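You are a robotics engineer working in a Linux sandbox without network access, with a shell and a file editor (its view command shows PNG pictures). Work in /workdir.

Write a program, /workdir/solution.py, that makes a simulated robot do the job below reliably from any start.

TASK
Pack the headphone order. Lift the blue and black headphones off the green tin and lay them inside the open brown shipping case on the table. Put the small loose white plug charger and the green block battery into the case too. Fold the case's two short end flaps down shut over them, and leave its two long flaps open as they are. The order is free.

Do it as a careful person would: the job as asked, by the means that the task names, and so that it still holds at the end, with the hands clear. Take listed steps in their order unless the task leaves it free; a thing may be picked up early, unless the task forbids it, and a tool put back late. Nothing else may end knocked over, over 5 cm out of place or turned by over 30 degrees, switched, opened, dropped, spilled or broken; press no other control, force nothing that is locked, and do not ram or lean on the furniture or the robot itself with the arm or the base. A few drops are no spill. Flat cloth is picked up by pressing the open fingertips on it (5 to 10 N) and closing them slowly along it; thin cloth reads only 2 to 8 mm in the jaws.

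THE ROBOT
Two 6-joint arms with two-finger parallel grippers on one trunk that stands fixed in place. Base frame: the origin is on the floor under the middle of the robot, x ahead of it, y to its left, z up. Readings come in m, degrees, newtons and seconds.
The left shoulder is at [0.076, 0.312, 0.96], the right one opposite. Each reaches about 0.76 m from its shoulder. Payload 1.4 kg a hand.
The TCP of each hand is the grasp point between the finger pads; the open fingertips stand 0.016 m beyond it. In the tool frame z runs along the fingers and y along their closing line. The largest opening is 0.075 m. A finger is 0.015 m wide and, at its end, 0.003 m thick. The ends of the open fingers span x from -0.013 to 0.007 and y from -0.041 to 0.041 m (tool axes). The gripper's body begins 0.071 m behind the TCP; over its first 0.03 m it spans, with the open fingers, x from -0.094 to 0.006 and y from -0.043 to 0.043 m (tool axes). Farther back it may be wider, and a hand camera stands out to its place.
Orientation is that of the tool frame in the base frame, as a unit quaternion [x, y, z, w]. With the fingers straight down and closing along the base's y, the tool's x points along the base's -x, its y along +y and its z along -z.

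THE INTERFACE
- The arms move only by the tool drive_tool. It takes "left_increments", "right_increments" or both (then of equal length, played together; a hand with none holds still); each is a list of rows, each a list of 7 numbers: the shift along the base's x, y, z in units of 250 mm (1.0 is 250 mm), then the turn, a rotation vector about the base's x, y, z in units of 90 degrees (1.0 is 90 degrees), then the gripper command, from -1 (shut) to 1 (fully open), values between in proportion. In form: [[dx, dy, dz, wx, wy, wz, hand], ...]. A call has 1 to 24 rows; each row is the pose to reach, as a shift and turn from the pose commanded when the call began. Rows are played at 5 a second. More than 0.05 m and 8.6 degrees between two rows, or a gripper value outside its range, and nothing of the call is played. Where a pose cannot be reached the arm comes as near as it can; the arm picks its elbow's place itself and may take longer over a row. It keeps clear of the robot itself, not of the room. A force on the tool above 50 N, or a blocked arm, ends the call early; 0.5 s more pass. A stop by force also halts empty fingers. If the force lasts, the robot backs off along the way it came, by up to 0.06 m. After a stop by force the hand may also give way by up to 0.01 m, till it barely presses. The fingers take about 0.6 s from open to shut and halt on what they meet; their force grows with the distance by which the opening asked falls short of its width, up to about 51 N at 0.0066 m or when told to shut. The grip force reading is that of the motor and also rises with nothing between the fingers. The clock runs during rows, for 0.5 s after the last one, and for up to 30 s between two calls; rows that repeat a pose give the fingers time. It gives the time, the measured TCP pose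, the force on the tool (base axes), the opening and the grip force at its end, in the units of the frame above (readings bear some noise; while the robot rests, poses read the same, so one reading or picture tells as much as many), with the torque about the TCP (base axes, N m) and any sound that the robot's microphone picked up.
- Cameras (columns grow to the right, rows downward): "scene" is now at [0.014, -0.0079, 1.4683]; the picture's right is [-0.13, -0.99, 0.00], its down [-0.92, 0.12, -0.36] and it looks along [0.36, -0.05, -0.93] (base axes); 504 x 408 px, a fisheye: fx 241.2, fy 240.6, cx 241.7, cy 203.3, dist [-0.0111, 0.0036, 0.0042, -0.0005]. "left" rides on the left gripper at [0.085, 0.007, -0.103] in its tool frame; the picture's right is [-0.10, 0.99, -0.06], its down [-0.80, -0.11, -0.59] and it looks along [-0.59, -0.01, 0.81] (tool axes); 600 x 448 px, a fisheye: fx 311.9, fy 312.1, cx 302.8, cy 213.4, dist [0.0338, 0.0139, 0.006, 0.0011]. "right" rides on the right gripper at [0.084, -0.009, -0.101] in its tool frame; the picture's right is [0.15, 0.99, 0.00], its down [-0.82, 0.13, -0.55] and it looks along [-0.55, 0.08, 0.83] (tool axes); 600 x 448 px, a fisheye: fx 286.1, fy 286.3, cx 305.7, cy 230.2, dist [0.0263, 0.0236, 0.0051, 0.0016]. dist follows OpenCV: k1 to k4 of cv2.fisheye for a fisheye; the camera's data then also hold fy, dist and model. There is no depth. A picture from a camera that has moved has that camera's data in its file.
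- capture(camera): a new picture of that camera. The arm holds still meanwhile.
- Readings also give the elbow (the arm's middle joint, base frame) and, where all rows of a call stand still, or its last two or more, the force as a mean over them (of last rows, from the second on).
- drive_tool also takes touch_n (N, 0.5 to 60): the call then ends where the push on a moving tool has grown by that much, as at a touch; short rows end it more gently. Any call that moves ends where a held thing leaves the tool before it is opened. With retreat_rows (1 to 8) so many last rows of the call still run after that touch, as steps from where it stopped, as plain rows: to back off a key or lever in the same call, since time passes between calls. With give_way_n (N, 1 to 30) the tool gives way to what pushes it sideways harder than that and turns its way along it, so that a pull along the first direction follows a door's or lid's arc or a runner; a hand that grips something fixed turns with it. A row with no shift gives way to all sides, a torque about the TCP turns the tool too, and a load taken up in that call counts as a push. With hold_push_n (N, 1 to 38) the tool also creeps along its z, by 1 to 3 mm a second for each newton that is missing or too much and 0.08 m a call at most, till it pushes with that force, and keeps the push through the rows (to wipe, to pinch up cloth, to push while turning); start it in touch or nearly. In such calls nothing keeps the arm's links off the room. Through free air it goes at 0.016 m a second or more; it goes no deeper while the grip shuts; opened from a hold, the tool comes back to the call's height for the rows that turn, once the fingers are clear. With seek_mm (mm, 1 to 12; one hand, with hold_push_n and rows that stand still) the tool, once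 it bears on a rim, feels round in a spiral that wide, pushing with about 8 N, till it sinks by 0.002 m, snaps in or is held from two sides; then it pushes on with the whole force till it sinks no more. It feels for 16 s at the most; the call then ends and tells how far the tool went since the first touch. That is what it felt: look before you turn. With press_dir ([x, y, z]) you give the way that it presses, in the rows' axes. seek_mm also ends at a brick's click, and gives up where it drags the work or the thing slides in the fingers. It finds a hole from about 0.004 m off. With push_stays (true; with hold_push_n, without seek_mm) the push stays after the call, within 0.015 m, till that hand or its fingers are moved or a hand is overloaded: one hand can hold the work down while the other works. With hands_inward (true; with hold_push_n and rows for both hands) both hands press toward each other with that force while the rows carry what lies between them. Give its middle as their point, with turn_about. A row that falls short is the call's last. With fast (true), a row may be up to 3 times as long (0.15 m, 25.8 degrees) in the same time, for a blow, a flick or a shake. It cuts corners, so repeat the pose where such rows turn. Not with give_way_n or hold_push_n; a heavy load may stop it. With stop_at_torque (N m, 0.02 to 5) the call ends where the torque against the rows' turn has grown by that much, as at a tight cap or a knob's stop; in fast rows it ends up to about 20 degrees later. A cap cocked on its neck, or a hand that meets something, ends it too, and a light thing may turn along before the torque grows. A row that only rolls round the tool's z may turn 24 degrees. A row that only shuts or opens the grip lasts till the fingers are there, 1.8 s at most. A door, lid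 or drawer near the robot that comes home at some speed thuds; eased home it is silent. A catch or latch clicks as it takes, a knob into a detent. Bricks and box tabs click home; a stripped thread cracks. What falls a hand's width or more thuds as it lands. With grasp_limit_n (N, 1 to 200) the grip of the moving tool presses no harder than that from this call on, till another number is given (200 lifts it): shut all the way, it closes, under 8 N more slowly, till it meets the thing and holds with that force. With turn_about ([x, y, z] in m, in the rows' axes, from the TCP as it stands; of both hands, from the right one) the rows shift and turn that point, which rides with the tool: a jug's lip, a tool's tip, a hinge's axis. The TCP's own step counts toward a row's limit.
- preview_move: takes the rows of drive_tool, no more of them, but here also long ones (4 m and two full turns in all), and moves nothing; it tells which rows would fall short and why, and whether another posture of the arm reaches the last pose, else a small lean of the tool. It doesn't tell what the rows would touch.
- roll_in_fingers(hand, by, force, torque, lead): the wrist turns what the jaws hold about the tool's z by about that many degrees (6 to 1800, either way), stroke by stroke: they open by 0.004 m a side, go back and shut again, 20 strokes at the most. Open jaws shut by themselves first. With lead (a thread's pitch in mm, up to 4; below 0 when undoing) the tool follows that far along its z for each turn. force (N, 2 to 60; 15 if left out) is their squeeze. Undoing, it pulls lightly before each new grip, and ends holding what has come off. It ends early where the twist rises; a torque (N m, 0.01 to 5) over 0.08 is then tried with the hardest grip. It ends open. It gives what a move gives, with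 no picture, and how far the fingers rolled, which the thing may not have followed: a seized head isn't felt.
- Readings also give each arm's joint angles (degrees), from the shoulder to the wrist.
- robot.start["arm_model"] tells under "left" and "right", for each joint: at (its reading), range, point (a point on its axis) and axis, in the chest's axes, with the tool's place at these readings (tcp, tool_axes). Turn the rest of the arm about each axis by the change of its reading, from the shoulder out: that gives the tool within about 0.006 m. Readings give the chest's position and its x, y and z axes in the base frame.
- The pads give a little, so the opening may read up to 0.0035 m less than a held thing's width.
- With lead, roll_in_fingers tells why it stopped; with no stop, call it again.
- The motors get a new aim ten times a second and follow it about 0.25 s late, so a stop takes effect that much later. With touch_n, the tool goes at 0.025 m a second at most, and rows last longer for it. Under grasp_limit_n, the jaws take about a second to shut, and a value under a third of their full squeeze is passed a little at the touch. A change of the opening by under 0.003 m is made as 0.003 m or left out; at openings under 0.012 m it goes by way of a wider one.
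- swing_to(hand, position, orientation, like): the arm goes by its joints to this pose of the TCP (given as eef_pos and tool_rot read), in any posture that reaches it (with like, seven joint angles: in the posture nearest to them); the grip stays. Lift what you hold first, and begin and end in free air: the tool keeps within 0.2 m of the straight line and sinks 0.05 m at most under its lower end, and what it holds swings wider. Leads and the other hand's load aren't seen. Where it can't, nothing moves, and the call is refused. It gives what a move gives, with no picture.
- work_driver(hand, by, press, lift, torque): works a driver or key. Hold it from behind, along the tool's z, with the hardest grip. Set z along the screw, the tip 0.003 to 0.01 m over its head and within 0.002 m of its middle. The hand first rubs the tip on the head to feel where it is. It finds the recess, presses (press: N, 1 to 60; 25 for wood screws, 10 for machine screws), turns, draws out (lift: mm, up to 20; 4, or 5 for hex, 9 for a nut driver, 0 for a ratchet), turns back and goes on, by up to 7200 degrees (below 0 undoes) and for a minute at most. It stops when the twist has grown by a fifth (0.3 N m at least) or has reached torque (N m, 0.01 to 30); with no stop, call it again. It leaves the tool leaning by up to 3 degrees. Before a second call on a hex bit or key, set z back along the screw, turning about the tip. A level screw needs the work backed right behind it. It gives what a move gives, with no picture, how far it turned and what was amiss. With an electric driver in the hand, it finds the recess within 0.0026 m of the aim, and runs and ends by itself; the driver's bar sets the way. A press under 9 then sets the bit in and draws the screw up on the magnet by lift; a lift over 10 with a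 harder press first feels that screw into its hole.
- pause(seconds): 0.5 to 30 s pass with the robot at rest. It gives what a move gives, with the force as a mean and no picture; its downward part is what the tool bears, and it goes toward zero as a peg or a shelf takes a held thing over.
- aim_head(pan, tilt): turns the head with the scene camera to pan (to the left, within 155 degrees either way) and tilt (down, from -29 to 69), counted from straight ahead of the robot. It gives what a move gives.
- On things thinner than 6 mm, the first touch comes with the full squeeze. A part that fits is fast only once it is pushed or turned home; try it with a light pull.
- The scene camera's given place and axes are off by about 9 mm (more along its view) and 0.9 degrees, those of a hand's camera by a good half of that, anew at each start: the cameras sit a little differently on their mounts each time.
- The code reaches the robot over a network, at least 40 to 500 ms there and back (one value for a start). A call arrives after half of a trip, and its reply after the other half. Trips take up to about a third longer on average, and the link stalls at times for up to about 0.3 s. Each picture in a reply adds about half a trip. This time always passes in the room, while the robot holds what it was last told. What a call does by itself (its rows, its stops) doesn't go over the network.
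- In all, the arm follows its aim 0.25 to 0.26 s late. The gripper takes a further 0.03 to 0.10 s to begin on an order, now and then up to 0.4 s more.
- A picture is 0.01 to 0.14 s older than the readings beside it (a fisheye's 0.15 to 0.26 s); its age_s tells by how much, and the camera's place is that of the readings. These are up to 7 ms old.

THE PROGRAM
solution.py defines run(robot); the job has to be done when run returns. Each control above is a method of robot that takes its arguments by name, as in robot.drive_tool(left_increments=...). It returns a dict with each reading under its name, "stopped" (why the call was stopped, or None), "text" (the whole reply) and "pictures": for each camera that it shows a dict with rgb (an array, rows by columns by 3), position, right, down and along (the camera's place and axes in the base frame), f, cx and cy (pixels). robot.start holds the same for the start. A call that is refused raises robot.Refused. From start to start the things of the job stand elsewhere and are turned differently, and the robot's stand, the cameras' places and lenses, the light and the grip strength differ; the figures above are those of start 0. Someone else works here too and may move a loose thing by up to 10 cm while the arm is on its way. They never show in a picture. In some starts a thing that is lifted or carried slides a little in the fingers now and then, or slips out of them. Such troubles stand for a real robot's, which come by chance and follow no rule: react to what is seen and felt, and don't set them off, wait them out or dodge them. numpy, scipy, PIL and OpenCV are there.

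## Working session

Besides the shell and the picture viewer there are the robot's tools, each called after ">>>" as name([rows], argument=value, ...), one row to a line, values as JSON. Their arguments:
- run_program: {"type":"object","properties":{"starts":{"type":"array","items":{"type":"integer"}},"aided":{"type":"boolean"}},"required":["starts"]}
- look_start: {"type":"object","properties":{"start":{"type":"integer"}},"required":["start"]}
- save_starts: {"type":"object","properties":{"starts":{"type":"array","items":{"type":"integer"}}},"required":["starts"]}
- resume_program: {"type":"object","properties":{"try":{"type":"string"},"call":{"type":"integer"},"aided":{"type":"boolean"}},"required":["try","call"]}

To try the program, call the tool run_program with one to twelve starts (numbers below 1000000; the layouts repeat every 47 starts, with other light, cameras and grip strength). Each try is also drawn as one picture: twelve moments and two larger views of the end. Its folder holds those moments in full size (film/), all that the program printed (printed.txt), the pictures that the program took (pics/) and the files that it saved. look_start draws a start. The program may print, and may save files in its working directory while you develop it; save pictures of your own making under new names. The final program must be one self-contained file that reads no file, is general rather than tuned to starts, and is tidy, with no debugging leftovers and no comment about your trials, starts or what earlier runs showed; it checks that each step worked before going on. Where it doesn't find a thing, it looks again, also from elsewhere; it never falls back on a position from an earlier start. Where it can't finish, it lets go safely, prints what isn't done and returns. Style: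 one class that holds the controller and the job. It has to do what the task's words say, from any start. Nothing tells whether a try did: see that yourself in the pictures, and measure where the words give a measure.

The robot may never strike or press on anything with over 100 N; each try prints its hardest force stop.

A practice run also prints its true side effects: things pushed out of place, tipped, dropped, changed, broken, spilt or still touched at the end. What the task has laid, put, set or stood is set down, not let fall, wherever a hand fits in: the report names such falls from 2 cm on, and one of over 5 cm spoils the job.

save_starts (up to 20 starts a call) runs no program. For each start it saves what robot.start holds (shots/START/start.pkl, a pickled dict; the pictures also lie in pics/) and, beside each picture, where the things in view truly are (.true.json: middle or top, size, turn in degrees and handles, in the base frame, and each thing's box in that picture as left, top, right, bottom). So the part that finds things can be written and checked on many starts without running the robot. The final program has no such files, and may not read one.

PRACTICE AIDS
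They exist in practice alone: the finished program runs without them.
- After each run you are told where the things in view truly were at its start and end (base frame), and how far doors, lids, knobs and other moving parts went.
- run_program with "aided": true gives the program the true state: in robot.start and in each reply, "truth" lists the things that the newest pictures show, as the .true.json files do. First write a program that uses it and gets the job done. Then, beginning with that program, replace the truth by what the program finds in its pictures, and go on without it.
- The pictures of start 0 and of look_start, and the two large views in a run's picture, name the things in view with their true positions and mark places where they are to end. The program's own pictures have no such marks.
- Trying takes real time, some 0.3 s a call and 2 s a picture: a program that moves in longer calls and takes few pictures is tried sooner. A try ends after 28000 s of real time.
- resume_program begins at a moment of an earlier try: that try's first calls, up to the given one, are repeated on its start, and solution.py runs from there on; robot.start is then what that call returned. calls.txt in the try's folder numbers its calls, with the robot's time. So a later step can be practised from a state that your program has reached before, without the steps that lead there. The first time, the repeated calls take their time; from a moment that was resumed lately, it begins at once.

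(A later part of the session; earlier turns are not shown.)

View /workdir/runs/045_start213/film.png

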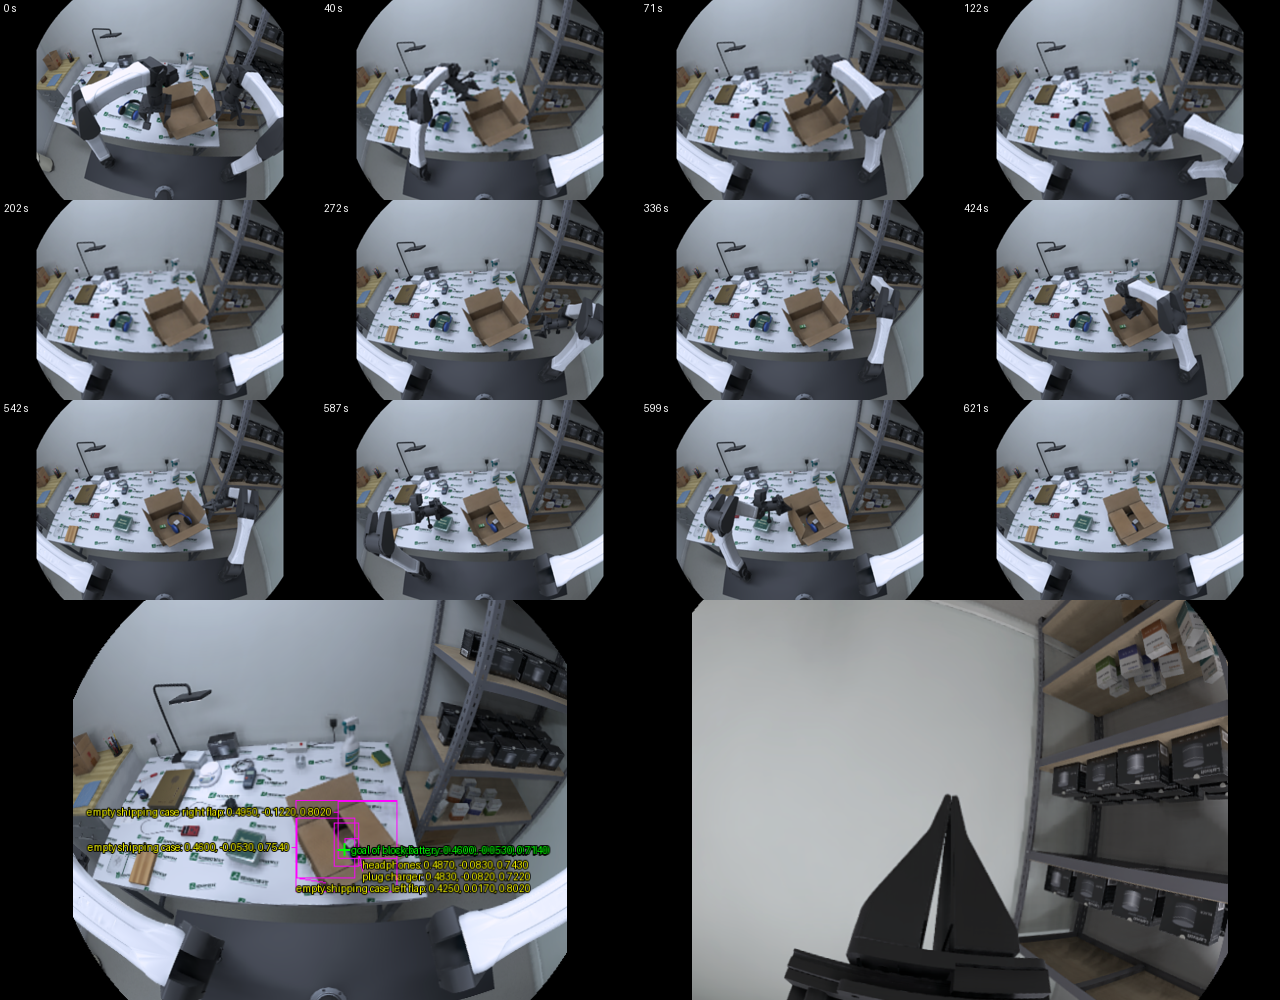

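>>> run_program(starts=[218,219,220,221,222,223])

```text
start 218: the program ran to its end; ended at 680 s after 301 calls; force stops 0; side effects: none; picture: runs/046_start218/film.png
truly, at the start (base frame, m): headphones middle [0.629, 0.617, 0.911], turned -89.0 degrees; case top [0.543, 0.272, 0.815], turned -3.0 degrees; plug charger middle [0.622, 0.028, 0.822], turned -28.0 degrees; empty shipping case middle [0.543, 0.272, 0.871], turned -3.0 degrees; block battery middle [0.584, -0.057, 0.834], turned -13.0 degrees; empty shipping case right flap middle [0.736, 0.261, 1.0], turned to 19.0 degrees (shut -90.0, open 60.0); empty shipping case left flap middle [0.315, 0.284, 0.973], turned to 56.1 degrees (shut -90.0, open 60.0); empty shipping case back flap middle [0.553, 0.457, 0.988], turned to 45.3 degrees (shut -90.0, open 60.0); biscuit tin lid middle [0.628, 0.617, 0.862], turned -89.0 degrees; biscuit tin middle [0.628, 0.617, 0.838], turned -89.0 degrees; empty shipping case front flap middle [0.533, 0.086, 0.989], turned to 45.2 degrees (shut -90.0, open 60.0)
truly, at the end (base frame, m): headphones middle [0.592, 0.295, 0.856], turned -38.0 degrees; case top [0.54, 0.277, 0.815], turned -1.0 degrees; plug charger middle [0.606, 0.308, 0.829], turned 40.0 degrees; empty shipping case middle [0.54, 0.277, 0.871], turned -1.0 degrees; block battery middle [0.549, 0.246, 0.841], turned -55.0 degrees; empty shipping case right flap middle [0.643, 0.274, 0.935], turned to -90.0 degrees (shut -90.0, open 60.0); empty shipping case left flap middle [0.438, 0.279, 0.935], turned to -90.0 degrees (shut -90.0, open 60.0)
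truly, parts that move: empty shipping case right flap turns from -90 (shut) to 60 (open) degrees: 19 at the start, -90 to 19.3 on the way, -90 at the end; empty shipping case left flap turns from -90 (shut) to 60 (open) degrees: 56.1 at the start, -90 to 56.1 on the way, -90 at the end; empty shipping case back flap turns from -90 (shut) to 60 (open) degrees: 45.3 at the start, 45.3 to 47.1 on the way, 47.1 at the end; empty shipping case front flap turns from -90 (shut) to 60 (open) degrees: 45.2 at the start, 45.2 to 48.7 on the way, 48.7 at the end; music player minus button slides from 0 (shut) to 1 (open) mm: -0 at the start, -0 to -0 on the way, -0 at the end; music player plus button slides from 0 (shut) to 1 (open) mm: -0 at the start, -0 to -0 on the way, -0 at the end; music player play button slides from 0 (shut) to 1 (open) mm: -0 at the start, -0 to -0 on the way, -0 at the end
The order is packed and the end flaps are shut.

start 219: the program ran to its end; ended at 573 s after 288 calls; force stops 0; side effects: none; picture: runs/046_start219/film.png
truly, at the start (base frame, m): headphones middle [0.615, 0.248, 0.815], turned -92.0 degrees; case top [0.561, -0.109, 0.735], turned 19.0 degrees; plug charger middle [0.581, -0.363, 0.741], turned -60.0 degrees; empty shipping case middle [0.561, -0.109, 0.782], turned 19.0 degrees; block battery middle [0.449, -0.346, 0.752], turned 119.0 degrees; empty shipping case right flap middle [0.743, -0.045, 0.866], turned to 58.6 degrees (shut -90.0, open 60.0); empty shipping case left flap middle [0.392, -0.168, 0.882], turned to 36.6 degrees (shut -90.0, open 60.0); biscuit tin lid middle [0.614, 0.249, 0.775], turned -92.0 degrees; biscuit tin middle [0.614, 0.249, 0.754], turned -92.0 degrees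; empty shipping case front flap middle [0.612, -0.257, 0.881], turned to 45.2 degrees (shut -90.0, open 60.0); empty shipping case back flap middle [0.509, 0.038, 0.881], turned to 45.2 degrees (shut -90.0, open 60.0); music player middle [0.652, 0.518, 0.736], turned 5.0 degrees; audio lead speaker plug middle [0.774, 0.379, 0.765], turned -161.0 degrees; black speaker middle [0.785, 0.347, 0.754], turned -70.0 degrees; pine board middle [0.442, 0.702, 0.739], turned -85.0 degrees
truly, at the end (base frame, m): headphones middle [0.564, -0.087, 0.77], turned 1.0 degrees; case top [0.558, -0.104, 0.735], turned 20.0 degrees; plug charger middle [0.575, -0.093, 0.747], turned -147.0 degrees; empty shipping case middle [0.558, -0.104, 0.782], turned 20.0 degrees; block battery middle [0.508, -0.194, 0.758], turned -87.0 degrees; empty shipping case right flap middle [0.639, -0.075, 0.836], turned to -90.0 degrees (shut -90.0, open 60.0); empty shipping case left flap middle [0.477, -0.133, 0.836], turned to -90.0 degrees (shut -90.0, open 60.0)
truly, parts that move: empty shipping case right flap turns from -90 (shut) to 60 (open) degrees: 58.6 at the start, -90 to 59.4 on the way, -90 at the end; empty shipping case left flap turns from -90 (shut) to 60 (open) degrees: 36.6 at the start, -90 to 37.3 on the way, -90 at the end; empty shipping case front flap turns from -90 (shut) to 60 (open) degrees: 45.2 at the start, 45.2 to 46.6 on the way, 46.6 at the end; empty shipping case back flap turns from -90 (shut) to 60 (open) degrees: 45.2 at the start, 45.2 to 47 on the way, 47 at the end; music player play button slides from 0 (shut) to 1 (open) mm: -0 at the start, -0 to -0 on the way, -0 at the end; music player minus button slides from 0 (shut) to 1 (open) mm: -0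 at the start, -0 to -0 on the way, -0 at the end; music player plus button slides from 0 (shut) to 1 (open) mm: -0 at the start, -0 to -0 on the way, -0 at the end; sound meter hold button slides from 0 (shut) to 1 (open) mm: -0 at the start, -0 to -0 on the way, -0 at the end
Setback: the charger cannot be seen where expected.
The order is packed and the end flaps are shut.

start 220: the program ran to its end; ended at 452 s after 210 calls; force stops 0; side effects: none; picture: runs/046_start220/film.png
truly, at the start (base frame, m): headphones middle [0.574, 0.348, 0.793], turned -91.0 degrees; case top [0.558, 0.081, 0.714], turned -72.0 degrees; plug charger middle [0.528, -0.224, 0.719], turned 70.0 degrees; empty shipping case middle [0.558, 0.081, 0.761], turned -72.0 degrees; block battery middle [0.432, -0.216, 0.731], turned -54.0 degrees; empty shipping case right flap middle [0.614, -0.092, 0.854], turned to 44.3 degrees (shut -90.0, open 60.0); empty shipping case left flap middle [0.505, 0.246, 0.86], turned to 33.9 degrees (shut -90.0, open 60.0); empty shipping case front flap middle [0.412, 0.033, 0.857], turned to 45.2 degrees (shut -90.0, open 60.0); biscuit tin lid middle [0.573, 0.348, 0.753], turned -91.0 degrees
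truly, at the end (base frame, m): headphones middle [0.561, 0.12, 0.748], turned -12.0 degrees; case top [0.558, 0.082, 0.714], turned -72.0 degrees; plug charger middle [0.571, 0.124, 0.725], turned 77.0 degrees; empty shipping case middle [0.558, 0.082, 0.761], turned -72.0 degrees; block battery middle [0.54, 0.033, 0.737], turned -86.0 degrees; empty shipping case right flap middle [0.585, 0.001, 0.813], turned to -90.0 degrees (shut -90.0, open 60.0); empty shipping case left flap middle [0.532, 0.162, 0.813], turned to -90.0 degrees (shut -90.0, open 60.0)
truly, parts that move: empty shipping case right flap turns from -90 (shut) to 60 (open) degrees: 44.3 at the start, -90 to 44.4 on the way, -90 at the end; empty shipping case left flap turns from -90 (shut) to 60 (open) degrees: 33.9 at the start, -90 to 34.2 on the way, -90 at the end; empty shipping case front flap turns from -90 (shut) to 60 (open) degrees: 45.2 at the start, 45.2 to 45.8 on the way, 45.8 at the end; empty shipping case back flap turns from -90 (shut) to 60 (open) degrees: 45.1 at the start, 45.1 to 45.7 on the way, 45.7 at the end; sound meter hold button slides from 0 (shut) to 1 (open) mm: -0 at the start, -0 to -0 on the way, -0 at the end; sound meter power button slides from 0 (shut) to 1 (open) mm: -0 at the start, -0 to -0 on the way, -0 at the end; black speaker power switch slides from 0 (shut) to 4 (open) mm: 3.7 at the start, 3.7 to 3.7 on the way, 3.7 at the end; music player minus button slides from 0 (shut) to 1 (open) mm: -0 at the start, -0 to -0 on the way, -0 at the end
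The order is packed and the end flaps are shut.

start 221: the program ran to its end; ended at 531 s after 250 calls; force stops 0; side effects: none; picture: runs/046_start221/film.png
truly, at the start (base frame, m): headphones middle [0.605, 0.332, 0.803], turned -96.0 degrees; case top [0.546, 0.053, 0.724], turned -7.0 degrees; plug charger middle [0.495, -0.225, 0.73], turned -4.0 degrees; empty shipping case middle [0.546, 0.053, 0.771], turned -7.0 degrees; block battery middle [0.402, -0.285, 0.741], turned 99.0 degrees; empty shipping case right flap middle [0.727, 0.032, 0.864], turned to 44.7 degrees (shut -90.0, open 60.0); empty shipping case left flap middle [0.377, 0.073, 0.874], turned to 28.2 degrees (shut -90.0, open 60.0); empty shipping case front flap middle [0.528, -0.1, 0.868], turned to 45.1 degrees (shut -90.0, open 60.0); empty shipping case back flap middle [0.564, 0.206, 0.868], turned to 45.1 degrees (shut -90.0, open 60.0); biscuit tin lid middle [0.604, 0.332, 0.763], turned -96.0 degrees; biscuit tin middle [0.604, 0.332, 0.742], turned -96.0 degrees
truly, at the end (base frame, m): headphones middle [0.589, 0.046, 0.758], turned -33.0 degrees; case top [0.542, 0.044, 0.724], turned -8.0 degrees; plug charger middle [0.483, 0.124, 0.735], turned 103.0 degrees; empty shipping case middle [0.542, 0.044, 0.771], turned -8.0 degrees; block battery middle [0.59, 0.041, 0.747], turned 109.0 degrees; empty shipping case right flap middle [0.626, 0.032, 0.823], turned to -90.0 degrees (shut -90.0, open 60.0); empty shipping case left flap middle [0.457, 0.056, 0.823], turned to -90.0 degrees (shut -90.0, open 60.0)
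truly, parts that move: empty shipping case right flap turns from -90 (shut) to 60 (open) degrees: 44.7 at the start, -90 to 46.3 on the way, -90 at the end; empty shipping case left flap turns from -90 (shut) to 60 (open) degrees: 28.2 at the start, -90 to 28.8 on the way, -90 at the end; empty shipping case front flap turns from -90 (shut) to 60 (open) degrees: 45.1 at the start, 45.1 to 47.3 on the way, 47.3 at the end; empty shipping case back flap turns from -90 (shut) to 60 (open) degrees: 45.1 at the start, 45.1 to 46.8 on the way, 46.8 at the end; music player minus button slides from 0 (shut) to 1 (open) mm: -0 at the start, -0 to -0 on the way, -0 at the end; music player plus button slides from 0 (shut) to 1 (open) mm: -0 at the start, -0 to -0 on the way, -0 at the end; music player play button slides from 0 (shut) to 1 (open) mm: -0 at the start, -0 to -0 on the way, -0 at the end; spray bottle trigger turns from 0 (shut) to 20 (open) degrees: -0 at the start, -0 to -0 on the way, -0 at the end
The order is packed and the end flaps are shut.

start 222: the program ran to its end; ended at 509 s after 275 calls; force stops 0; side effects: none; picture: runs/046_start222/film.png
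truly, at the start (base frame, m): headphones middle [0.598, 0.289, 0.825], turned -109.0 degrees; case top [0.599, -0.008, 0.745], turned -19.0 degrees; plug charger middle [0.547, -0.236, 0.752], turned 51.0 degrees; empty shipping case middle [0.599, -0.008, 0.792], turned -19.0 degrees; block battery middle [0.391, -0.228, 0.763], turned 53.0 degrees; empty shipping case right flap middle [0.773, -0.068, 0.885], turned to 46.3 degrees (shut -90.0, open 60.0); empty shipping case left flap middle [0.428, 0.051, 0.889], turned to 41.3 degrees (shut -90.0, open 60.0); empty shipping case front flap middle [0.548, -0.155, 0.89], turned to 45.1 degrees (shut -90.0, open 60.0); biscuit tin lid middle [0.597, 0.289, 0.785], turned -109.0 degrees; biscuit tin middle [0.597, 0.289, 0.764], turned -109.0 degrees; empty shipping case back flap middle [0.649, 0.138, 0.89], turned to 45.1 degrees (shut -90.0, open 60.0); music player middle [0.688, 0.554, 0.747], turned -2.0 degrees; black speaker middle [0.803, 0.368, 0.765], turned -77.0 degrees; audio lead jack plug middle [0.689, 0.605, 0.747], turned 178.0 degrees
truly, at the end (base frame, m): headphones middle [0.606, -0.005, 0.78], turned -13.0 degrees; case top [0.603, -0.007, 0.745], turned -19.0 degrees; plug charger middle [0.616, 0.002, 0.758], turned 133.0 degrees; empty shipping case middle [0.603, -0.007, 0.792], turned -19.0 degrees; block battery middle [0.6, -0.059, 0.769], turned 30.0 degrees; empty shipping case right flap middle [0.684, -0.034, 0.845], turned to -90.0 degrees (shut -90.0, open 60.0); empty shipping case left flap middle [0.522, 0.02, 0.845], turned to -90.0 degrees (shut -90.0, open 60.0)
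truly, parts that move: empty shipping case right flap turns from -90 (shut) to 60 (open) degrees: 46.3 at the start, -90 to 46.4 on the way, -90 at the end; empty shipping case left flap turns from -90 (shut) to 60 (open) degrees: 41.3 at the start, -90 to 43.4 on the way, -90 at the end; empty shipping case front flap turns from -90 (shut) to 60 (open) degrees: 45.1 at the start, 45.1 to 46.6 on the way, 46.6 at the end; empty shipping case back flap turns from -90 (shut) to 60 (open) degrees: 45.1 at the start, 45.1 to 46.5 on the way, 46.5 at the end; music player minus button slides from 0 (shut) to 1 (open) mm: -0 at the start, -0 to -0 on the way, -0 at the end; music player plus button slides from 0 (shut) to 1 (open) mm: -0 at the start, -0 to -0 on the way, -0 at the end; music player play button slides from 0 (shut) to 1 (open) mm: -0 at the start, -0 to -0 on the way, -0 at the end; silver speaker power switch slides from 0 (shut) to 4 (open) mm: 0 at the start, 0 to 0 on the way, 0 at the end
The order is packed and the end flaps are shut.

start 223: the program ran to its end; ended at 458 s after 223 calls; force stops 0; side effects: none; picture: runs/046_start223/film.png
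truly, at the start (base frame, m): headphones middle [0.545, 0.363, 0.822], turned -86.0 degrees; case top [0.567, 0.033, 0.743], turned -111.0 degrees; plug charger middle [0.454, -0.296, 0.749], turned -71.0 degrees; empty shipping case middle [0.567, 0.033, 0.79], turned -111.0 degrees; block battery middle [0.499, -0.21, 0.761], turned -160.0 degrees; empty shipping case right flap middle [0.502, -0.143, 0.879], turned to 50.9 degrees (shut -90.0, open 60.0); empty shipping case left flap middle [0.634, 0.21, 0.877], turned to 53.9 degrees (shut -90.0, open 60.0); biscuit tin lid middle [0.545, 0.363, 0.782], turned -86.0 degrees; biscuit tin middle [0.545, 0.363, 0.762], turned -86.0 degrees; music player play button middle [0.618, 0.613, 0.752], slid to -0.0 (shut 0.0, open 0.001); pine board middle [0.415, 0.827, 0.747], turned -89.0 degrees; music player middle [0.618, 0.625, 0.744], turned 1.0 degrees; empty shipping case front flap middle [0.422, 0.087, 0.887], turned to 45.1 degrees (shut -90.0, open 60.0); audio lead middle [0.636, 0.75, 0.743]; empty shipping case back flap middle [0.712, -0.022, 0.887], turned to 45.1 degrees (shut -90.0, open 60.0); black speaker middle [0.742, 0.442, 0.762], turned -74.0 degrees
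truly, at the end (base frame, m): headphones middle [0.588, 0.049, 0.777], turned -10.0 degrees; case top [0.565, 0.036, 0.743], turned -110.0 degrees; plug charger middle [0.57, -0.054, 0.754], turned 121.0 degrees; empty shipping case middle [0.565, 0.036, 0.79], turned -110.0 degrees; block battery middle [0.611, 0.038, 0.766], turned 113.0 degrees; empty shipping case right flap middle [0.536, -0.044, 0.843], turned to -90.0 degrees (shut -90.0, open 60.0); empty shipping case left flap middle [0.594, 0.117, 0.843], turned to -90.0 degrees (shut -90.0, open 60.0)
truly, parts that move: empty shipping case right flap turns from -90 (shut) to 60 (open) degrees: 50.9 at the start, -90 to 51.8 on the way, -90 at the end; empty shipping case left flap turns from -90 (shut) to 60 (open) degrees: 53.9 at the start, -90 to 54.1 on the way, -90 at the end; music player play button slides from 0 (shut) to 1 (open) mm: -0 at the start, -0 to -0 on the way, -0 at the end; empty shipping case front flap turns from -90 (shut) to 60 (open) degrees: 45.1 at the start, 45.1 to 46.2 on the way, 46.2 at the end; empty shipping case back flap turns from -90 (shut) to 60 (open) degrees: 45.1 at the start, 45.1 to 46.2 on the way, 46.2 at the end; black speaker card slot slides from 0 (shut) to 0 (open) mm: 0 at the start, 0 to 0 on the way, 0 at the end; black speaker minus button slides from 0 (shut) to 1 (open) mm: -0 at the start, -0 to -0 on the way, -0 at the end; music player minus button slides from 0 (shut) to 1 (open) mm: -0 at the start, -0 to -0 on the way, -0 at the end
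The order is packed and the end flaps are shut.
```

```bash
cd /workdir; cmp solution.py final_v3.py && echo same; grep -n -iE "open\(|pickle|truth|debug|trial|start ?[0-9]|earlier|TODO|print\(" solution.py; python - <<'EOF'
import ast,re,collections
s=open('/workdir/solution.py').read(); t=ast.parse(s)
names=collections.Counter(re.findall(r'[A-Za-z_][A-Za-z_0-9]*',s))
for n in ast.walk(t):
    if isinstance(n,(ast.FunctionDef,ast.ClassDef)) and names[n.name]<2: print('unused',n.name)
for n in t.body:
    if isinstance(n,ast.Assign):
        for x in ast.walk(n.targets[0]):
            if isinstance(x,ast.Name) and names[x.id]<2: print('unused const',x.id)
for f in ast.walk(t):
    if isinstance(f,ast.FunctionDef):
        loads={x.id for x in ast.walk(f) if isinstance(x,ast.Name) and isinstance(x.ctx,ast.Load)}
        st={x.id for x in ast.walk(f) if isinstance(x,ast.Name) and isinstance(x.ctx,ast.Store)}|{a.arg for a in f.args.args}
        u=st-loads-{'_','self'}
        if u: print(f.name,u)
EOF
grep -n "#" solution.py | grep -v -- "-----" | cut -c1-170
```

```text
same
595:def table_print(view, case):
606:def match_print(a, b, print_a, print_b):
1693:        prints = [table_print(view, self.case) for view in views]
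1694:        links = [(a, b, *match_print(a, b, prints[i], prints[k]))
2077:                print(f"Setback: {setback}.")
2108:        print("Not done: " + ", ".join(undone) + "." if undone else "The order is packed and the end flaps are shut.")
unused __init__
20:# Joints: turret, shoulder, elbow, wrist pitch, wrist yaw, roll (radians).
113:# The arm is a set of balls (x, y, z, radius); obstacles are boxes (middle, axes, half sizes).
557:# A hand's numbers: six joint offsets, a shift of its base, a shift and a turn of its camera's mount.
715:# Headphones of size 1 lying on a level: x points to the band, z is the height over the level.
1118:# Length, width and height of a block of size 1 on each of its faces, the usual one first.
```

>>> run_program(starts=[224,225,226,227,228,229])

```text
start 224: the program ran to its end; ended at 381 s after 195 calls; force stops 0; side effects: none; picture: runs/047_start224/film.png
truly, at the start (base frame, m): headphones middle [0.553, 0.401, 0.906], turned -78.0 degrees; case top [0.519, 0.03, 0.813], turned -62.0 degrees; plug charger middle [0.469, -0.253, 0.82], turned -110.0 degrees; empty shipping case middle [0.519, 0.03, 0.868], turned -62.0 degrees; block battery middle [0.391, -0.274, 0.832], turned -164.0 degrees; empty shipping case right flap middle [0.608, -0.136, 0.992], turned to 19.5 degrees (shut -90.0, open 60.0); empty shipping case left flap middle [0.43, 0.196, 0.993], turned to 18.7 degrees (shut -90.0, open 60.0); biscuit tin lid middle [0.552, 0.401, 0.859], turned -78.0 degrees; empty shipping case front flap middle [0.36, -0.055, 0.981], turned to 45.0 degrees (shut -90.0, open 60.0); biscuit tin middle [0.552, 0.401, 0.835], turned -78.0 degrees; music player middle [0.59, 0.694, 0.814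], turned 5.0 degrees; pine board middle [0.352, 0.896, 0.817], turned -85.0 degrees; black speaker middle [0.741, 0.505, 0.834], turned -70.0 degrees; audio lead middle [0.62, 0.841, 0.813]
truly, at the end (base frame, m): headphones middle [0.537, 0.023, 0.853], turned -88.0 degrees; case top [0.521, 0.032, 0.813], turned -61.0 degrees; plug charger middle [0.557, 0.029, 0.826], turned 178.0 degrees; empty shipping case middle [0.521, 0.032, 0.868], turned -61.0 degrees; block battery middle [0.483, 0.019, 0.839], turned -78.0 degrees; empty shipping case right flap middle [0.569, -0.056, 0.929], turned to -90.0 degrees (shut -90.0, open 60.0); empty shipping case left flap middle [0.474, 0.119, 0.929], turned to -90.0 degrees (shut -90.0, open 60.0)
truly, parts that move: empty shipping case right flap turns from -90 (shut) to 60 (open) degrees: 19.5 at the start, -90 to 19.5 on the way, -90 at the end; empty shipping case left flap turns from -90 (shut) to 60 (open) degrees: 18.7 at the start, -90 to 18.8 on the way, -90 at the end; empty shipping case front flap turns from -90 (shut) to 60 (open) degrees: 45 at the start, 45 to 45.5 on the way, 45.5 at the end; empty shipping case back flap turns from -90 (shut) to 60 (open) degrees: 45 at the start, 45 to 45.4 on the way, 45.4 at the end; music player minus button slides from 0 (shut) to 1 (open) mm: -0 at the start, -0 to -0 on the way, -0 at the end; music player plus button slides from 0 (shut) to 1 (open) mm: -0 at the start, -0 to -0 on the way, -0 at the end; music player play button slides from 0 (shut) to 1 (open) mm: -0 at the start, -0 to -0 on the way, -0 at the end
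The order is packed and the end flaps are shut.

start 225: the program ran to its end; ended at 510 s after 259 calls; force stops 0; side effects: none; picture: runs/047_start225/film.png
truly, at the start (base frame, m): headphones middle [0.751, 0.317, 0.904], turned -96.0 degrees; case top [0.625, 0.027, 0.81], turned -150.0 degrees; plug charger middle [0.624, -0.337, 0.816], turned -35.0 degrees; empty shipping case middle [0.625, 0.027, 0.865], turned -150.0 degrees; block battery middle [0.538, -0.271, 0.828], turned 162.0 degrees; empty shipping case right flap middle [0.437, -0.084, 0.975], turned to 46.8 degrees (shut -90.0, open 60.0); empty shipping case left flap middle [0.801, 0.13, 0.986], turned to 30.9 degrees (shut -90.0, open 60.0); empty shipping case front flap middle [0.532, 0.185, 0.981], turned to 45.0 degrees (shut -90.0, open 60.0); biscuit tin lid middle [0.75, 0.316, 0.856], turned -96.0 degrees; biscuit tin middle [0.75, 0.316, 0.832], turned -96.0 degrees; empty shipping case back flap middle [0.718, -0.131, 0.981], turned to 45.1 degrees (shut -90.0, open 60.0)
truly, at the end (base frame, m): headphones middle [0.676, 0.036, 0.851], turned -66.0 degrees; case top [0.621, 0.033, 0.81], turned -149.0 degrees; plug charger middle [0.569, -0.022, 0.822], turned -64.0 degrees; empty shipping case middle [0.621, 0.033, 0.865], turned -149.0 degrees; block battery middle [0.54, 0.02, 0.835], turned -66.0 degrees; empty shipping case right flap middle [0.535, -0.02, 0.928], turned to -90.0 degrees (shut -90.0, open 60.0); empty shipping case left flap middle [0.707, 0.086, 0.928], turned to -90.0 degrees (shut -90.0, open 60.0)
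truly, parts that move: empty shipping case right flap turns from -90 (shut) to 60 (open) degrees: 46.8 at the start, -90 to 47.3 on the way, -90 at the end; empty shipping case left flap turns from -90 (shut) to 60 (open) degrees: 30.9 at the start, -90 to 31.2 on the way, -90 at the end; empty shipping case front flap turns from -90 (shut) to 60 (open) degrees: 45 at the start, 45 to 46.3 on the way, 46.3 at the end; empty shipping case back flap turns from -90 (shut) to 60 (open) degrees: 45.1 at the start, 45.1 to 46.4 on the way, 46.4 at the end; music player minus button slides from 0 (shut) to 1 (open) mm: -0 at the start, -0 to -0 on the way, -0 at the end; music player plus button slides from 0 (shut) to 1 (open) mm: -0 at the start, -0 to -0 on the way, -0 at the end; music player play button slides from 0 (shut) to 1 (open) mm: -0 at the start, -0 to -0 on the way, -0 at the end
The order is packed and the end flaps are shut.

start 226: the program ran to its end; ended at 437 s after 201 calls; force stops 0; side effects: none; picture: runs/047_start226/film.png
truly, at the start (base frame, m): headphones middle [0.607, 0.259, 0.815], turned -96.0 degrees; case top [0.518, -0.009, 0.735], turned 102.0 degrees; plug charger middle [0.476, -0.284, 0.742], turned -86.0 degrees; empty shipping case middle [0.518, -0.009, 0.782], turned 102.0 degrees; block battery middle [0.407, -0.299, 0.753], turned -100.0 degrees; empty shipping case right flap middle [0.483, 0.152, 0.889], turned to 22.7 degrees (shut -90.0, open 60.0); empty shipping case left flap middle [0.557, -0.188, 0.877], turned to 43.3 degrees (shut -90.0, open 60.0); biscuit tin lid middle [0.606, 0.26, 0.775], turned -96.0 degrees; biscuit tin middle [0.606, 0.26, 0.754], turned -96.0 degrees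; empty shipping case back flap middle [0.366, -0.042, 0.88], turned to 45.0 degrees (shut -90.0, open 60.0); empty shipping case front flap middle [0.67, 0.024, 0.88], turned to 45.1 degrees (shut -90.0, open 60.0); music player middle [0.676, 0.552, 0.737], turned -2.0 degrees; black speaker middle [0.791, 0.363, 0.755], turned -77.0 degrees; audio lead jack plug middle [0.678, 0.603, 0.737], turned 178.0 degrees
truly, at the end (base frame, m): headphones middle [0.551, -0.04, 0.77], turned -118.0 degrees; case top [0.521, -0.015, 0.735], turned 102.0 degrees; plug charger middle [0.544, -0.063, 0.747], turned 128.0 degrees; empty shipping case middle [0.521, -0.015, 0.782], turned 102.0 degrees; block battery middle [0.491, -0.015, 0.759], turned -160.0 degrees; empty shipping case right flap middle [0.503, 0.069, 0.836], turned to -90.0 degrees (shut -90.0, open 60.0); empty shipping case left flap middle [0.538, -0.098, 0.836], turned to -90.0 degrees (shut -90.0, open 60.0)
truly, parts that move: empty shipping case right flap turns from -90 (shut) to 60 (open) degrees: 22.7 at the start, -90 to 22.8 on the way, -90 at the end; empty shipping case left flap turns from -90 (shut) to 60 (open) degrees: 43.3 at the start, -90 to 43.3 on the way, -90 at the end; empty shipping case back flap turns from -90 (shut) to 60 (open) degrees: 45 at the start, 45 to 45.3 on the way, 45.3 at the end; empty shipping case front flap turns from -90 (shut) to 60 (open) degrees: 45.1 at the start, 45.1 to 45.6 on the way, 45.6 at the end; music player minus button slides from 0 (shut) to 1 (open) mm: -0 at the start, -0 to -0 on the way, -0 at the end; music player plus button slides from 0 (shut) to 1 (open) mm: -0 at the start, -0 to -0 on the way, -0 at the end; music player play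 button slides from 0 (shut) to 1 (open) mm: -0 at the start, -0 to -0 on the way, -0 at the end
The order is packed and the end flaps are shut.

start 227: the program ran to its end; ended at 607 s after 266 calls; force stops 0; side effects: none; picture: runs/047_start227/film.png
truly, at the start (base frame, m): headphones middle [0.759, 0.336, 0.876], turned -88.0 degrees; case top [0.718, -0.095, 0.788], turned -84.0 degrees; plug charger middle [0.563, -0.299, 0.795], turned -14.0 degrees; empty shipping case middle [0.718, -0.095, 0.84], turned -84.0 degrees; block battery middle [0.479, -0.183, 0.807], turned 3.0 degrees; empty shipping case right flap middle [0.737, -0.272, 0.959], turned to 18.4 degrees (shut -90.0, open 60.0); empty shipping case left flap middle [0.7, 0.079, 0.96], turned to 15.0 degrees (shut -90.0, open 60.0); empty shipping case front flap middle [0.548, -0.113, 0.948], turned to 45.2 degrees (shut -90.0, open 60.0); biscuit tin lid middle [0.758, 0.336, 0.832], turned -88.0 degrees; biscuit tin middle [0.758, 0.336, 0.809], turned -88.0 degrees
truly, at the end (base frame, m): headphones middle [0.729, -0.149, 0.826], turned -124.0 degrees; case top [0.706, -0.096, 0.788], turned -84.0 degrees; plug charger middle [0.716, -0.151, 0.801], turned -63.0 degrees; empty shipping case middle [0.706, -0.096, 0.84], turned -84.0 degrees; block battery middle [0.677, -0.096, 0.813], turned -10.0 degrees; empty shipping case right flap middle [0.716, -0.191, 0.899], turned to -90.0 degrees (shut -90.0, open 60.0); empty shipping case left flap middle [0.697, -0.002, 0.899], turned to -90.0 degrees (shut -90.0, open 60.0)
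truly, parts that move: empty shipping case right flap turns from -90 (shut) to 60 (open) degrees: 18.4 at the start, -90 to 19 on the way, -90 at the end; empty shipping case left flap turns from -90 (shut) to 60 (open) degrees: 15 at the start, -90 to 32.2 on the way, -90 at the end; empty shipping case front flap turns from -90 (shut) to 60 (open) degrees: 45.2 at the start, 45.2 to 46.8 on the way, 46.8 at the end; empty shipping case back flap turns from -90 (shut) to 60 (open) degrees: 45 at the start, 45 to 45.9 on the way, 45.9 at the end; sound meter hold button slides from 0 (shut) to 1 (open) mm: -0 at the start, -0 to -0 on the way, -0 at the end; music player minus button slides from 0 (shut) to 1 (open) mm: -0 at the start, -0 to -0 on the way, -0 at the end; music player plus button slides from 0 (shut) to 1 (open) mm: -0 at the start, -0 to -0 on the way, -0 at the end; music player play button slides from 0 (shut) to 1 (open) mm: -0 at the start, -0 to -0 on the way, -0 at the end
The order is packed and the end flaps are shut.

start 228: the program ran to its end; ended at 757 s after 329 calls; force stops 0; side effects: none; picture: runs/047_start228/film.png
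truly, at the start (base frame, m): headphones middle [0.747, 0.304, 0.881], turned -104.0 degrees; case top [0.699, 0.001, 0.794], turned 75.0 degrees; plug charger middle [0.699, -0.335, 0.799], turned 83.0 degrees; empty shipping case middle [0.699, 0.001, 0.845], turned 75.0 degrees; block battery middle [0.649, -0.246, 0.813], turned 77.0 degrees; empty shipping case right flap middle [0.751, 0.202, 0.939], turned to 55.1 degrees (shut -90.0, open 60.0); empty shipping case left flap middle [0.648, -0.196, 0.945], turned to 48.1 degrees (shut -90.0, open 60.0); empty shipping case back flap middle [0.535, 0.043, 0.952], turned to 45.1 degrees (shut -90.0, open 60.0); biscuit tin lid middle [0.747, 0.304, 0.837], turned -104.0 degrees; biscuit tin middle [0.747, 0.304, 0.814], turned -104.0 degrees
truly, at the end (base frame, m): headphones middle [0.7, 0.067, 0.841], turned -55.0 degrees; case top [0.684, 0.014, 0.794], turned 76.0 degrees; plug charger middle [0.697, -0.04, 0.806], turned -67.0 degrees; empty shipping case middle [0.684, 0.014, 0.845], turned 76.0 degrees; block battery middle [0.634, 0.139, 0.819], turned 145.0 degrees; empty shipping case right flap middle [0.706, 0.105, 0.903], turned to -90.0 degrees (shut -90.0, open 60.0); empty shipping case left flap middle [0.662, -0.077, 0.903], turned to -90.0 degrees (shut -90.0, open 60.0)
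truly, parts that move: empty shipping case right flap turns from -90 (shut) to 60 (open) degrees: 55.1 at the start, -90 to 55.5 on the way, -90 at the end; empty shipping case left flap turns from -90 (shut) to 60 (open) degrees: 48.1 at the start, -90 to 53.5 on the way, -90 at the end; empty shipping case back flap turns from -90 (shut) to 60 (open) degrees: 45.1 at the start, 45.1 to 46.7 on the way, 46.7 at the end; empty shipping case front flap turns from -90 (shut) to 60 (open) degrees: 45 at the start, 45 to 46.1 on the way, 46.1 at the end; music player minus button slides from 0 (shut) to 1 (open) mm: -0 at the start, -0 to -0 on the way, -0 at the end; music player plus button slides from 0 (shut) to 1 (open) mm: -0 at the start, -0 to -0 on the way, -0 at the end; music player play button slides from 0 (shut) to 1 (open) mm: -0 at the start, -0 to -0 on the way, -0 at the end; sound meter hold button slides from 0 (shut) to 1 (open) mm: -0 at the start, -0 to -0 on the way, -0 at the end
Setback: the left arm fell short.
The order is packed and the end flaps are shut.

start 229: the program crashed; ended at 437 s after 187 calls; force stops 0; side effects: case was pushed out of place; picture: runs/047_start229/film.png
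truly, at the start (base frame, m): headphones middle [0.693, 0.387, 0.91], turned -100.0 degrees; case top [0.673, 0.053, 0.823], turned 52.0 degrees; plug charger middle [0.552, -0.226, 0.83], turned 50.0 degrees; empty shipping case middle [0.673, 0.053, 0.875], turned 52.0 degrees; block battery middle [0.433, -0.319, 0.843], turned -59.0 degrees; empty shipping case right flap middle [0.797, 0.212, 0.975], turned to 47.1 degrees (shut -90.0, open 60.0); empty shipping case left flap middle [0.557, -0.097, 0.986], turned to 31.9 degrees (shut -90.0, open 60.0); biscuit tin lid middle [0.692, 0.387, 0.866], turned -100.0 degrees; biscuit tin middle [0.692, 0.387, 0.844], turned -100.0 degrees
truly, at the end (base frame, m): headphones middle [0.693, 0.387, 0.91], turned -100.0 degrees; case top [0.584, -0.013, 0.823], turned 62.0 degrees; plug charger middle [0.557, 0.059, 0.836], turned 52.0 degrees; empty shipping case middle [0.584, -0.013, 0.875], turned 62.0 degrees; block battery middle [0.586, -0.083, 0.833], turned -97.0 degrees; empty shipping case right flap middle [0.679, 0.166, 0.975], turned to 47.6 degrees (shut -90.0, open 60.0); empty shipping case left flap middle [0.491, -0.187, 0.98], turned to 40.9 degrees (shut -90.0, open 60.0); empty shipping case back flap middle [0.434, 0.067, 0.981], turned to 45.2 degrees (shut -90.0, open 60.0); empty shipping case front flap middle [0.733, -0.093, 0.981], turned to 45.6 degrees (shut -90.0, open 60.0); biscuit tin lid middle [0.692, 0.387, 0.866], turned -100.0 degrees; biscuit tin middle [0.692, 0.387, 0.844], turned -100.0 degrees
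truly, parts that move: empty shipping case right flap turns from -90 (shut) to 60 (open) degrees: 47.1 at the start, 47.1 to 47.6 on the way, 47.6 at the end; empty shipping case left flap turns from -90 (shut) to 60 (open) degrees: 31.9 at the start, 31.9 to 44.5 on the way, 40.9 at the end; empty shipping case back flap turns from -90 (shut) to 60 (open) degrees: 45 at the start, 45 to 45.2 on the way, 45.2 at the end; empty shipping case front flap turns from -90 (shut) to 60 (open) degrees: 45.1 at the start, 45.1 to 45.6 on the way, 45.6 at the end; black speaker card slot slides from 0 (shut) to 0 (open) mm: 0 at the start, 0 to 0 on the way, 0 at the end
Setback: stopped in row 1 (right hand): the held thing left the tool; the commanded pose is now the measured one.
Traceback (most recent call last):
  File "solution.py", line 2112, in run
    Packer(robot).run()
    ~~~~~~~~~~~~~~~~~^^
  File "solution.py", line 2105, in run
    undone = self.work()
  File "solution.py", line 2088, in work
    if not self.attempt(self.pack, name, tries=7) and not self.is_packed(name):
           ~~~~~~~~~~~~^^^^^^^^^^^^^^^^^^^^^^^^^^
  File "solution.py", line 2074, in attempt
    step(*arguments)
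    ~~~~^^^^^^^^^^^^
  File "solution.py", line 1971, in pack
    self.take(self.plan_packing(name))
    ~~~~~~~~~^^^^^^^^^^^^^^^^^^^^^^^^^
  File "solution.py", line 1913, in take
    self.seize(plan)
    ~~~~~~~~~~^^^^^^
  File "solution.py", line 1895, in seize
    way = reach_toward(self.base(hand), p + self.last_look(plan), R, brushing)
                                            ~~~~~~~~~~~~~~^^^^^^
  File "solution.py", line 1876, in last_look
    seen = fit_thing(thing.name, [view], self.case, thing.stance, thing.u, freedom)
                                                    ^^^^^^^^^^^^
AttributeError: 'types.SimpleNamespace' object has no attribute 'stance'
```

```bash
cd /workdir; cat src/d_shapes.py src/e_plan.py
```

```text
# ---------------------------------------------------------------- the things to be packed
# Headphones of size 1 lying on a level: x points to the band, z is the height over the level.
CUP, CUP_HALF, CUP_TOE = np.array([-0.046, 0.0585, 0.034]), np.array([0.037, 0.015, 0.0335]), 0.05
BAND = np.array([[-0.008, 0.069, 0.028], [0.014, 0.069, 0.024], [0.036, 0.062, 0.021],
                 [0.055, 0.048, 0.018], [0.069, 0.027, 0.015], [0.075, 0.0, 0.014]])
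TIN_HALF = np.array([0.066, 0.066, 0.0252])
MIRROR = np.array([1, -1, 1])
PRONGS = np.array([0.0095, 0.0115, 0.002])


def make_headphones(v):
    """Headphones from (x, y, level, yaw, size), with their boxes, balls and places to grip."""
    foot, yaw, size, axes = np.array(v[:3]), v[3], v[4], yaw_matrix(v[3])
    thing = Rec(name="headphones", v=np.array(v), middle=foot + UP * 0.03 * size, radius=0.09 * size,
                boxes=[], grips=[])
    ring = heading(np.arange(8) * np.pi / 4)[:, [0, 2, 1]] * (CUP_HALF - CUP_HALF[1])
    half = np.vstack([np.c_[CUP + ring, np.full(8, CUP_HALF[1])], np.c_[BAND, np.linspace(0.008, 0.013, 6)]])
    balls = np.vstack([half, half[:-1] * [1, -1, 1, 1]]) * size
    thing.balls = np.c_[foot + balls[:, :3] @ axes.T, balls[:, 3]]
    for side in (1, -1):
        cup, band = (foot + size * (part * [1, side, 1]) @ axes.T for part in (CUP, BAND[[0, 2, 4]]))
        thing.boxes.append((cup, yaw_matrix(yaw + side * CUP_TOE), size * CUP_HALF * [0.92, 1, 0.95]))
        for a, b in zip(band, band[1:]):
            along = yaw_matrix(np.arctan2(b[1] - a[1], b[0] - a[0]))
            thing.boxes.append(((a + b) / 2, along, (norm(b - a) / 2, 0.005, 0.012)))
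        thing.grips.append(Rec(point=cup + size * (0.004 * axes[:, 0] + 0.002 * UP), width=0.031 * size,
                               across=yaw + side * CUP_TOE + np.pi / 2, slide=0.010, rise=0.010, cost=0))
    thing.boxes.append((foot + size * axes @ BAND[-1], axes, size * np.array([0.007, 0.027, 0.014])))
    return thing


def make_block(name, v):
    """The battery, or the charger with its prongs ahead, from (x, y, level, yaw, length, width, height)."""
    axes, half = yaw_matrix(v[3]), np.array(v[4:7]) / 2
    middle, point = (np.array(v[:3]) + UP * height for height in (half[2], max(0.018, 1.2 * half[2])))
    boxes, balls = [(middle, axes, half)], CORNERS * (half - 0.004)
    grips = [Rec(point=point, width=v[4 + k], across=v[3] + k * np.pi / 2, slide=0.2 * half[1 - k], rise=0.005, cost=0)
             for k in (0, 1)]
    if name == "charger":
        prongs, diagonal = np.array([half[0] + PRONGS[0], 0, 0]), np.arctan2(half[1], half[0])
        boxes.append((middle + axes @ prongs, axes, PRONGS))
        balls = np.vstack([balls, prongs + CORNERS[4::2] * (PRONGS - 0.002)])
        grips[:1] = [Rec(point=point, width=1.9 * norm(half[:2]), across=v[3] + side * diagonal, slide=0.003,
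                         rise=0.005, cost=6) for side in (1, -1)]
    return Rec(name=name, v=np.array(v), middle=middle, radius=norm(half), boxes=boxes, grips=grips,
               balls=np.c_[middle + balls @ axes.T, np.full(len(balls), 0.004)])


def make_thing(name, v):
    return make_headphones(v) if name == "headphones" else make_block(name, v)


def carried(thing, case, moved):
    """A thing as it lies after the case has been moved."""
    if not within(case, thing.middle):
        return thing
    foot = moved.foot + moved.axes @ case.axes.T @ (thing.v[:3] - case.foot)
    return make_thing(thing.name, np.r_[foot, thing.v[3] + moved.yaw - case.yaw, thing.v[4:]])


def tin_box(headphones):
    half = TIN_HALF * headphones.v[4]
    return headphones.v[:3] - UP * half[2], yaw_matrix(headphones.v[3]), half


# ---------------------------------------------------------------- planning grips and places
FLOOR = 0.005
RELEASE = 0.016
WORKABLE, HOPELESS = 12.0, 100.0


def tool_down(across, tilt):
    """Axes of a tool that closes along a heading and points down, but for a tilt about that line."""
    y, level = heading(across + 0 * tilt), heading(across + np.pi / 2 + 0 * tilt)
    z = np.sin(tilt)[..., None] * level - np.cos(tilt)[..., None] * UP
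    return np.stack([np.cross(y, z), y, z], -1)


def tool_toward(base, points, u):
    """Tool axes from a pitch, yaw and roll in the upright plane through the arm's base and each point."""
    bearing = np.arctan2(points[..., 1] - base[1], points[..., 0] - base[0]) + 0 * u[..., 0]
    return forward(base, np.concatenate([bearing[..., None], 0 * u[..., :2], u], -1))[1]


def crowding(gap, wanted):
    """A cost that is 0 from the wanted gap on, 1 at a little under half of it and 10 at no gap."""
    short = np.maximum(1 - gap / wanted, 0)
    return 10 * np.minimum(short ** 4, short)


def pose_arm(base, p, R, opening):
    """Joints for tool poses and their cost in reach; for those nearly in reach also the arm's balls."""
    q, room = inverse(base, p, R)
    cost = np.where(room < 0, 8 - 40 * room, 0.4 * np.exp(-np.abs(room) / 0.08))
    near = room > -0.4
    cost[~near] += HOPELESS
    middles, radii = arm_balls(base, q[near], opening)
    middles += (p[near] - forward(base, q[near])[0])[:, None]
    return q, cost, near, middles, radii


def posture_cost(base, p, R, opening, boxes, grounds):
    """Joints for tool poses, and a cost for reach, for crowding the boxes and for touching the grounds."""
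    q, cost, near, middles, radii = pose_arm(base, p, R, opening)
    over = box_distance(middles, grounds) - radii
    cost[near] += (crowding((box_distance(middles, boxes) - radii).min(-1), 0.028)
                   + crowding(over[:, :FINGERS].min(-1) + 0.003, 0.012) + crowding(over[:, FINGERS:].min(-1), 0.02))
    return q, cost


def varied_best(u, cost, low, high, count):
    """Indices of the best samples, no two of them alike."""
    order = np.argsort(cost)
    cells = np.floor((u[order] - low) / (high - low) * 9) @ 20.0 ** np.arange(u.shape[1])
    return order[np.sort(np.unique(cells, return_index=True)[1])[:count]]


def evolve(cost_of, u, low, high, rounds=8, count=600):
    """The best of a set of samples after some rounds of varying the better ones."""
    rng, cost = np.random.default_rng(1), cost_of(u)
    for k in range(rounds):
        if k > 1 and cost.min() > HOPELESS:
            break
        keep = varied_best(u, cost, low, high, 6 * (rounds - k))
        noise = rng.normal(0, 0.15 * 0.75 ** k, (count, len(low))) * (rng.random((count, len(low))) < 0.5)
        varied = np.clip(u[rng.choice(keep, count)] + noise * (high - low), low, high)
        u, cost = np.vstack([u[keep], varied]), np.r_[cost[keep], cost_of(varied)]
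    return u[cost.argmin()], cost.min()


def plan_transfer(base, thing, grip, across, case, boxes, grounds, kept_free, hold=None):
    """The best pose to take a thing by a grip together with the best pose to lay it in the case.

    A sample holds the tool's tilt, lean and swivel at the thing, its slide and rise on the thing,
    the thing's place in the case, its turn and lean there, and how far it is to pivot between the pads.
    Of a thing that is already in the hand, the first five are given as hold.
    """
    wide, narrow = min(grip.width + 0.044, FULL_OPENING), grip.width + RELEASE
    along = heading(across + np.pi / 2)
    stiff = {"charger": 1.0, "battery": 2.0, "headphones": 6.0}[thing.name]
    high = np.r_[1.3, 0.45, 0.6, grip.slide, grip.rise, case.size[:2] / 2 - 0.8 * thing.radius, 4.0, 0.8, 0.7]
    high[[1, 2, 8]] /= stiff ** 0.4
    high[2] /= 1 + grip.cost / 3

    def taking(u):
        u = u[:, :5] if hold is None else np.tile(hold, (len(u), 1))
        true = tool_down(across, u[:, 0])
        p = grip.point + u[:, 3:4] * along + u[:, 4:5] * UP
        R = turn(u[:, 2:3] * UP) @ turn(u[:, 1:2] * along) @ true
        q, cost = posture_cost(base, p, R, wide, boxes, grounds + thing.boxes)
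        return q, p, true, (hold is None) * (cost + grip.cost + (u / high[:5]) ** 2 @ [0.3, 1.2, 1.2, 0.4, 0.4])

    def laying(u, p, true):
        Q, pivot = turn(u[:, 7:8] * UP) @ turn(u[:, 8:9] * along), turn(u[:, 9:] * heading(across))
        load = (thing.balls[:, :3] - p[:, None]) @ np.swapaxes(Q, 1, 2)
        middle, unpivoted = (np.einsum("nij,nj->ni", axes, thing.middle - p) for axes in (Q, Q @ pivot))
        tcp = case.foot + u[:, 5:7] @ case.axes.T[:2] - middle
        tcp[:, 2] = case.table + FLOOR - (load[..., 2] - thing.balls[:, 3]).min(1)
        q, cost = posture_cost(base, tcp, Q @ pivot @ true, narrow, boxes, [table_box(case.table + FLOOR - 0.007)])
        near = cost < HOPELESS
        gap = (box_distance(tcp[near, None] + load[near], boxes + kept_free) - thing.balls[:, 3]).min(1)
        cost[near] += crowding(gap, 0.028)
        fall = tcp[:, 2] + np.maximum(middle, unpivoted)[:, 2] - case.table - FLOOR - (thing.middle[2] - thing.v[2])
        cost += (fall / 0.01) ** 2 + 0.4 * stiff * np.tanh(u[:, 8] / 0.4) ** 2 + 1.5 * stiff ** 0.5 * u[:, 9] ** 2
        return q, tcp + middle, cost

    def total(u):
        _, p, true, cost = taking(u)
        return cost + laying(u, p, true)[2]

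    rng = np.random.default_rng(0)
    u = rng.uniform(-1, 1, (5000, 10)) * high
    u[:, [1, 2, 8, 9]] *= rng.random((len(u), 1)) ** 0.5
    cost = taking(u[:1500])[3]
    if cost.min() > 40:
        return Rec(cost=np.inf)
    u[:, :5] = u[rng.choice(np.argsort(cost)[:max((cost < cost.min() + 3).sum(), 20)], len(u)), :5]
    best, cost = evolve(total, u, -high, high)
    take, p, true, _ = taking(best[None])
    lay, middle, _ = laying(best[None], p, true)
    laid = np.r_[middle[0, :2], case.table + FLOOR, thing.v[3] + best[7], thing.v[4:]]
    load = np.c_[(thing.balls[:, :3] - p[0]) @ true[0], thing.balls[:, 3]]
    return Rec(cost=cost, thing=thing, grip=grip, across=across, hold=best[:5] if hold is None else hold,
               take=take[0], lay=lay[0], wide=wide, load=load, laid=make_thing(thing.name, laid))


def plan_shift(base, plan, table, boxes, grounds):
    """Postures that slide a block, gripped askew, along the table to where it can be gripped squarely.

    A sample holds the block's shift and turn, and the tool's tilt for the next grip.
    """
    def sliding(u):
        shift, rise = u[:, :3] * [1, 1, 0], plan.grip.rise * UP
        steps = [posture_cost(base, p + part * shift, turn(part * u[:, 2:3] * UP) @ R, plan.wide, boxes, grounds)
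                 for part in (0.25, 0.5, 0.75, 1)]
        square = tool_down(plan.across + u[:, 2], u[:, 3])
        cost = posture_cost(base, plan.grip.point + shift + rise, square, plan.wide + 0.02, boxes, grounds)[1]
        cost += crowding(box_distance(thing.middle + shift, boxes) - thing.radius, 0.03)
        cost += crowding(over_table(table, thing.middle + shift), 0.08) + 3 * norm(shift)
        return [q[0] for q, _ in steps], cost + 0.3 * np.max([c for _, c in steps], 0)

    thing, (p, R, _) = plan.thing, forward(base, plan.take)
    limit = np.array([0.07, 0.07, 0.9, 1.0])
    u, cost = evolve(lambda x: sliding(x)[1], np.random.default_rng(0).uniform(-limit, limit, (2000, 4)), -limit, limit)
    laid = make_thing(thing.name, np.r_[thing.v[:4] + [u[0], u[1], 0, u[2]], thing.v[4:]])
    return Rec(way=sliding(u[None])[0], cost=cost, laid=laid)
```

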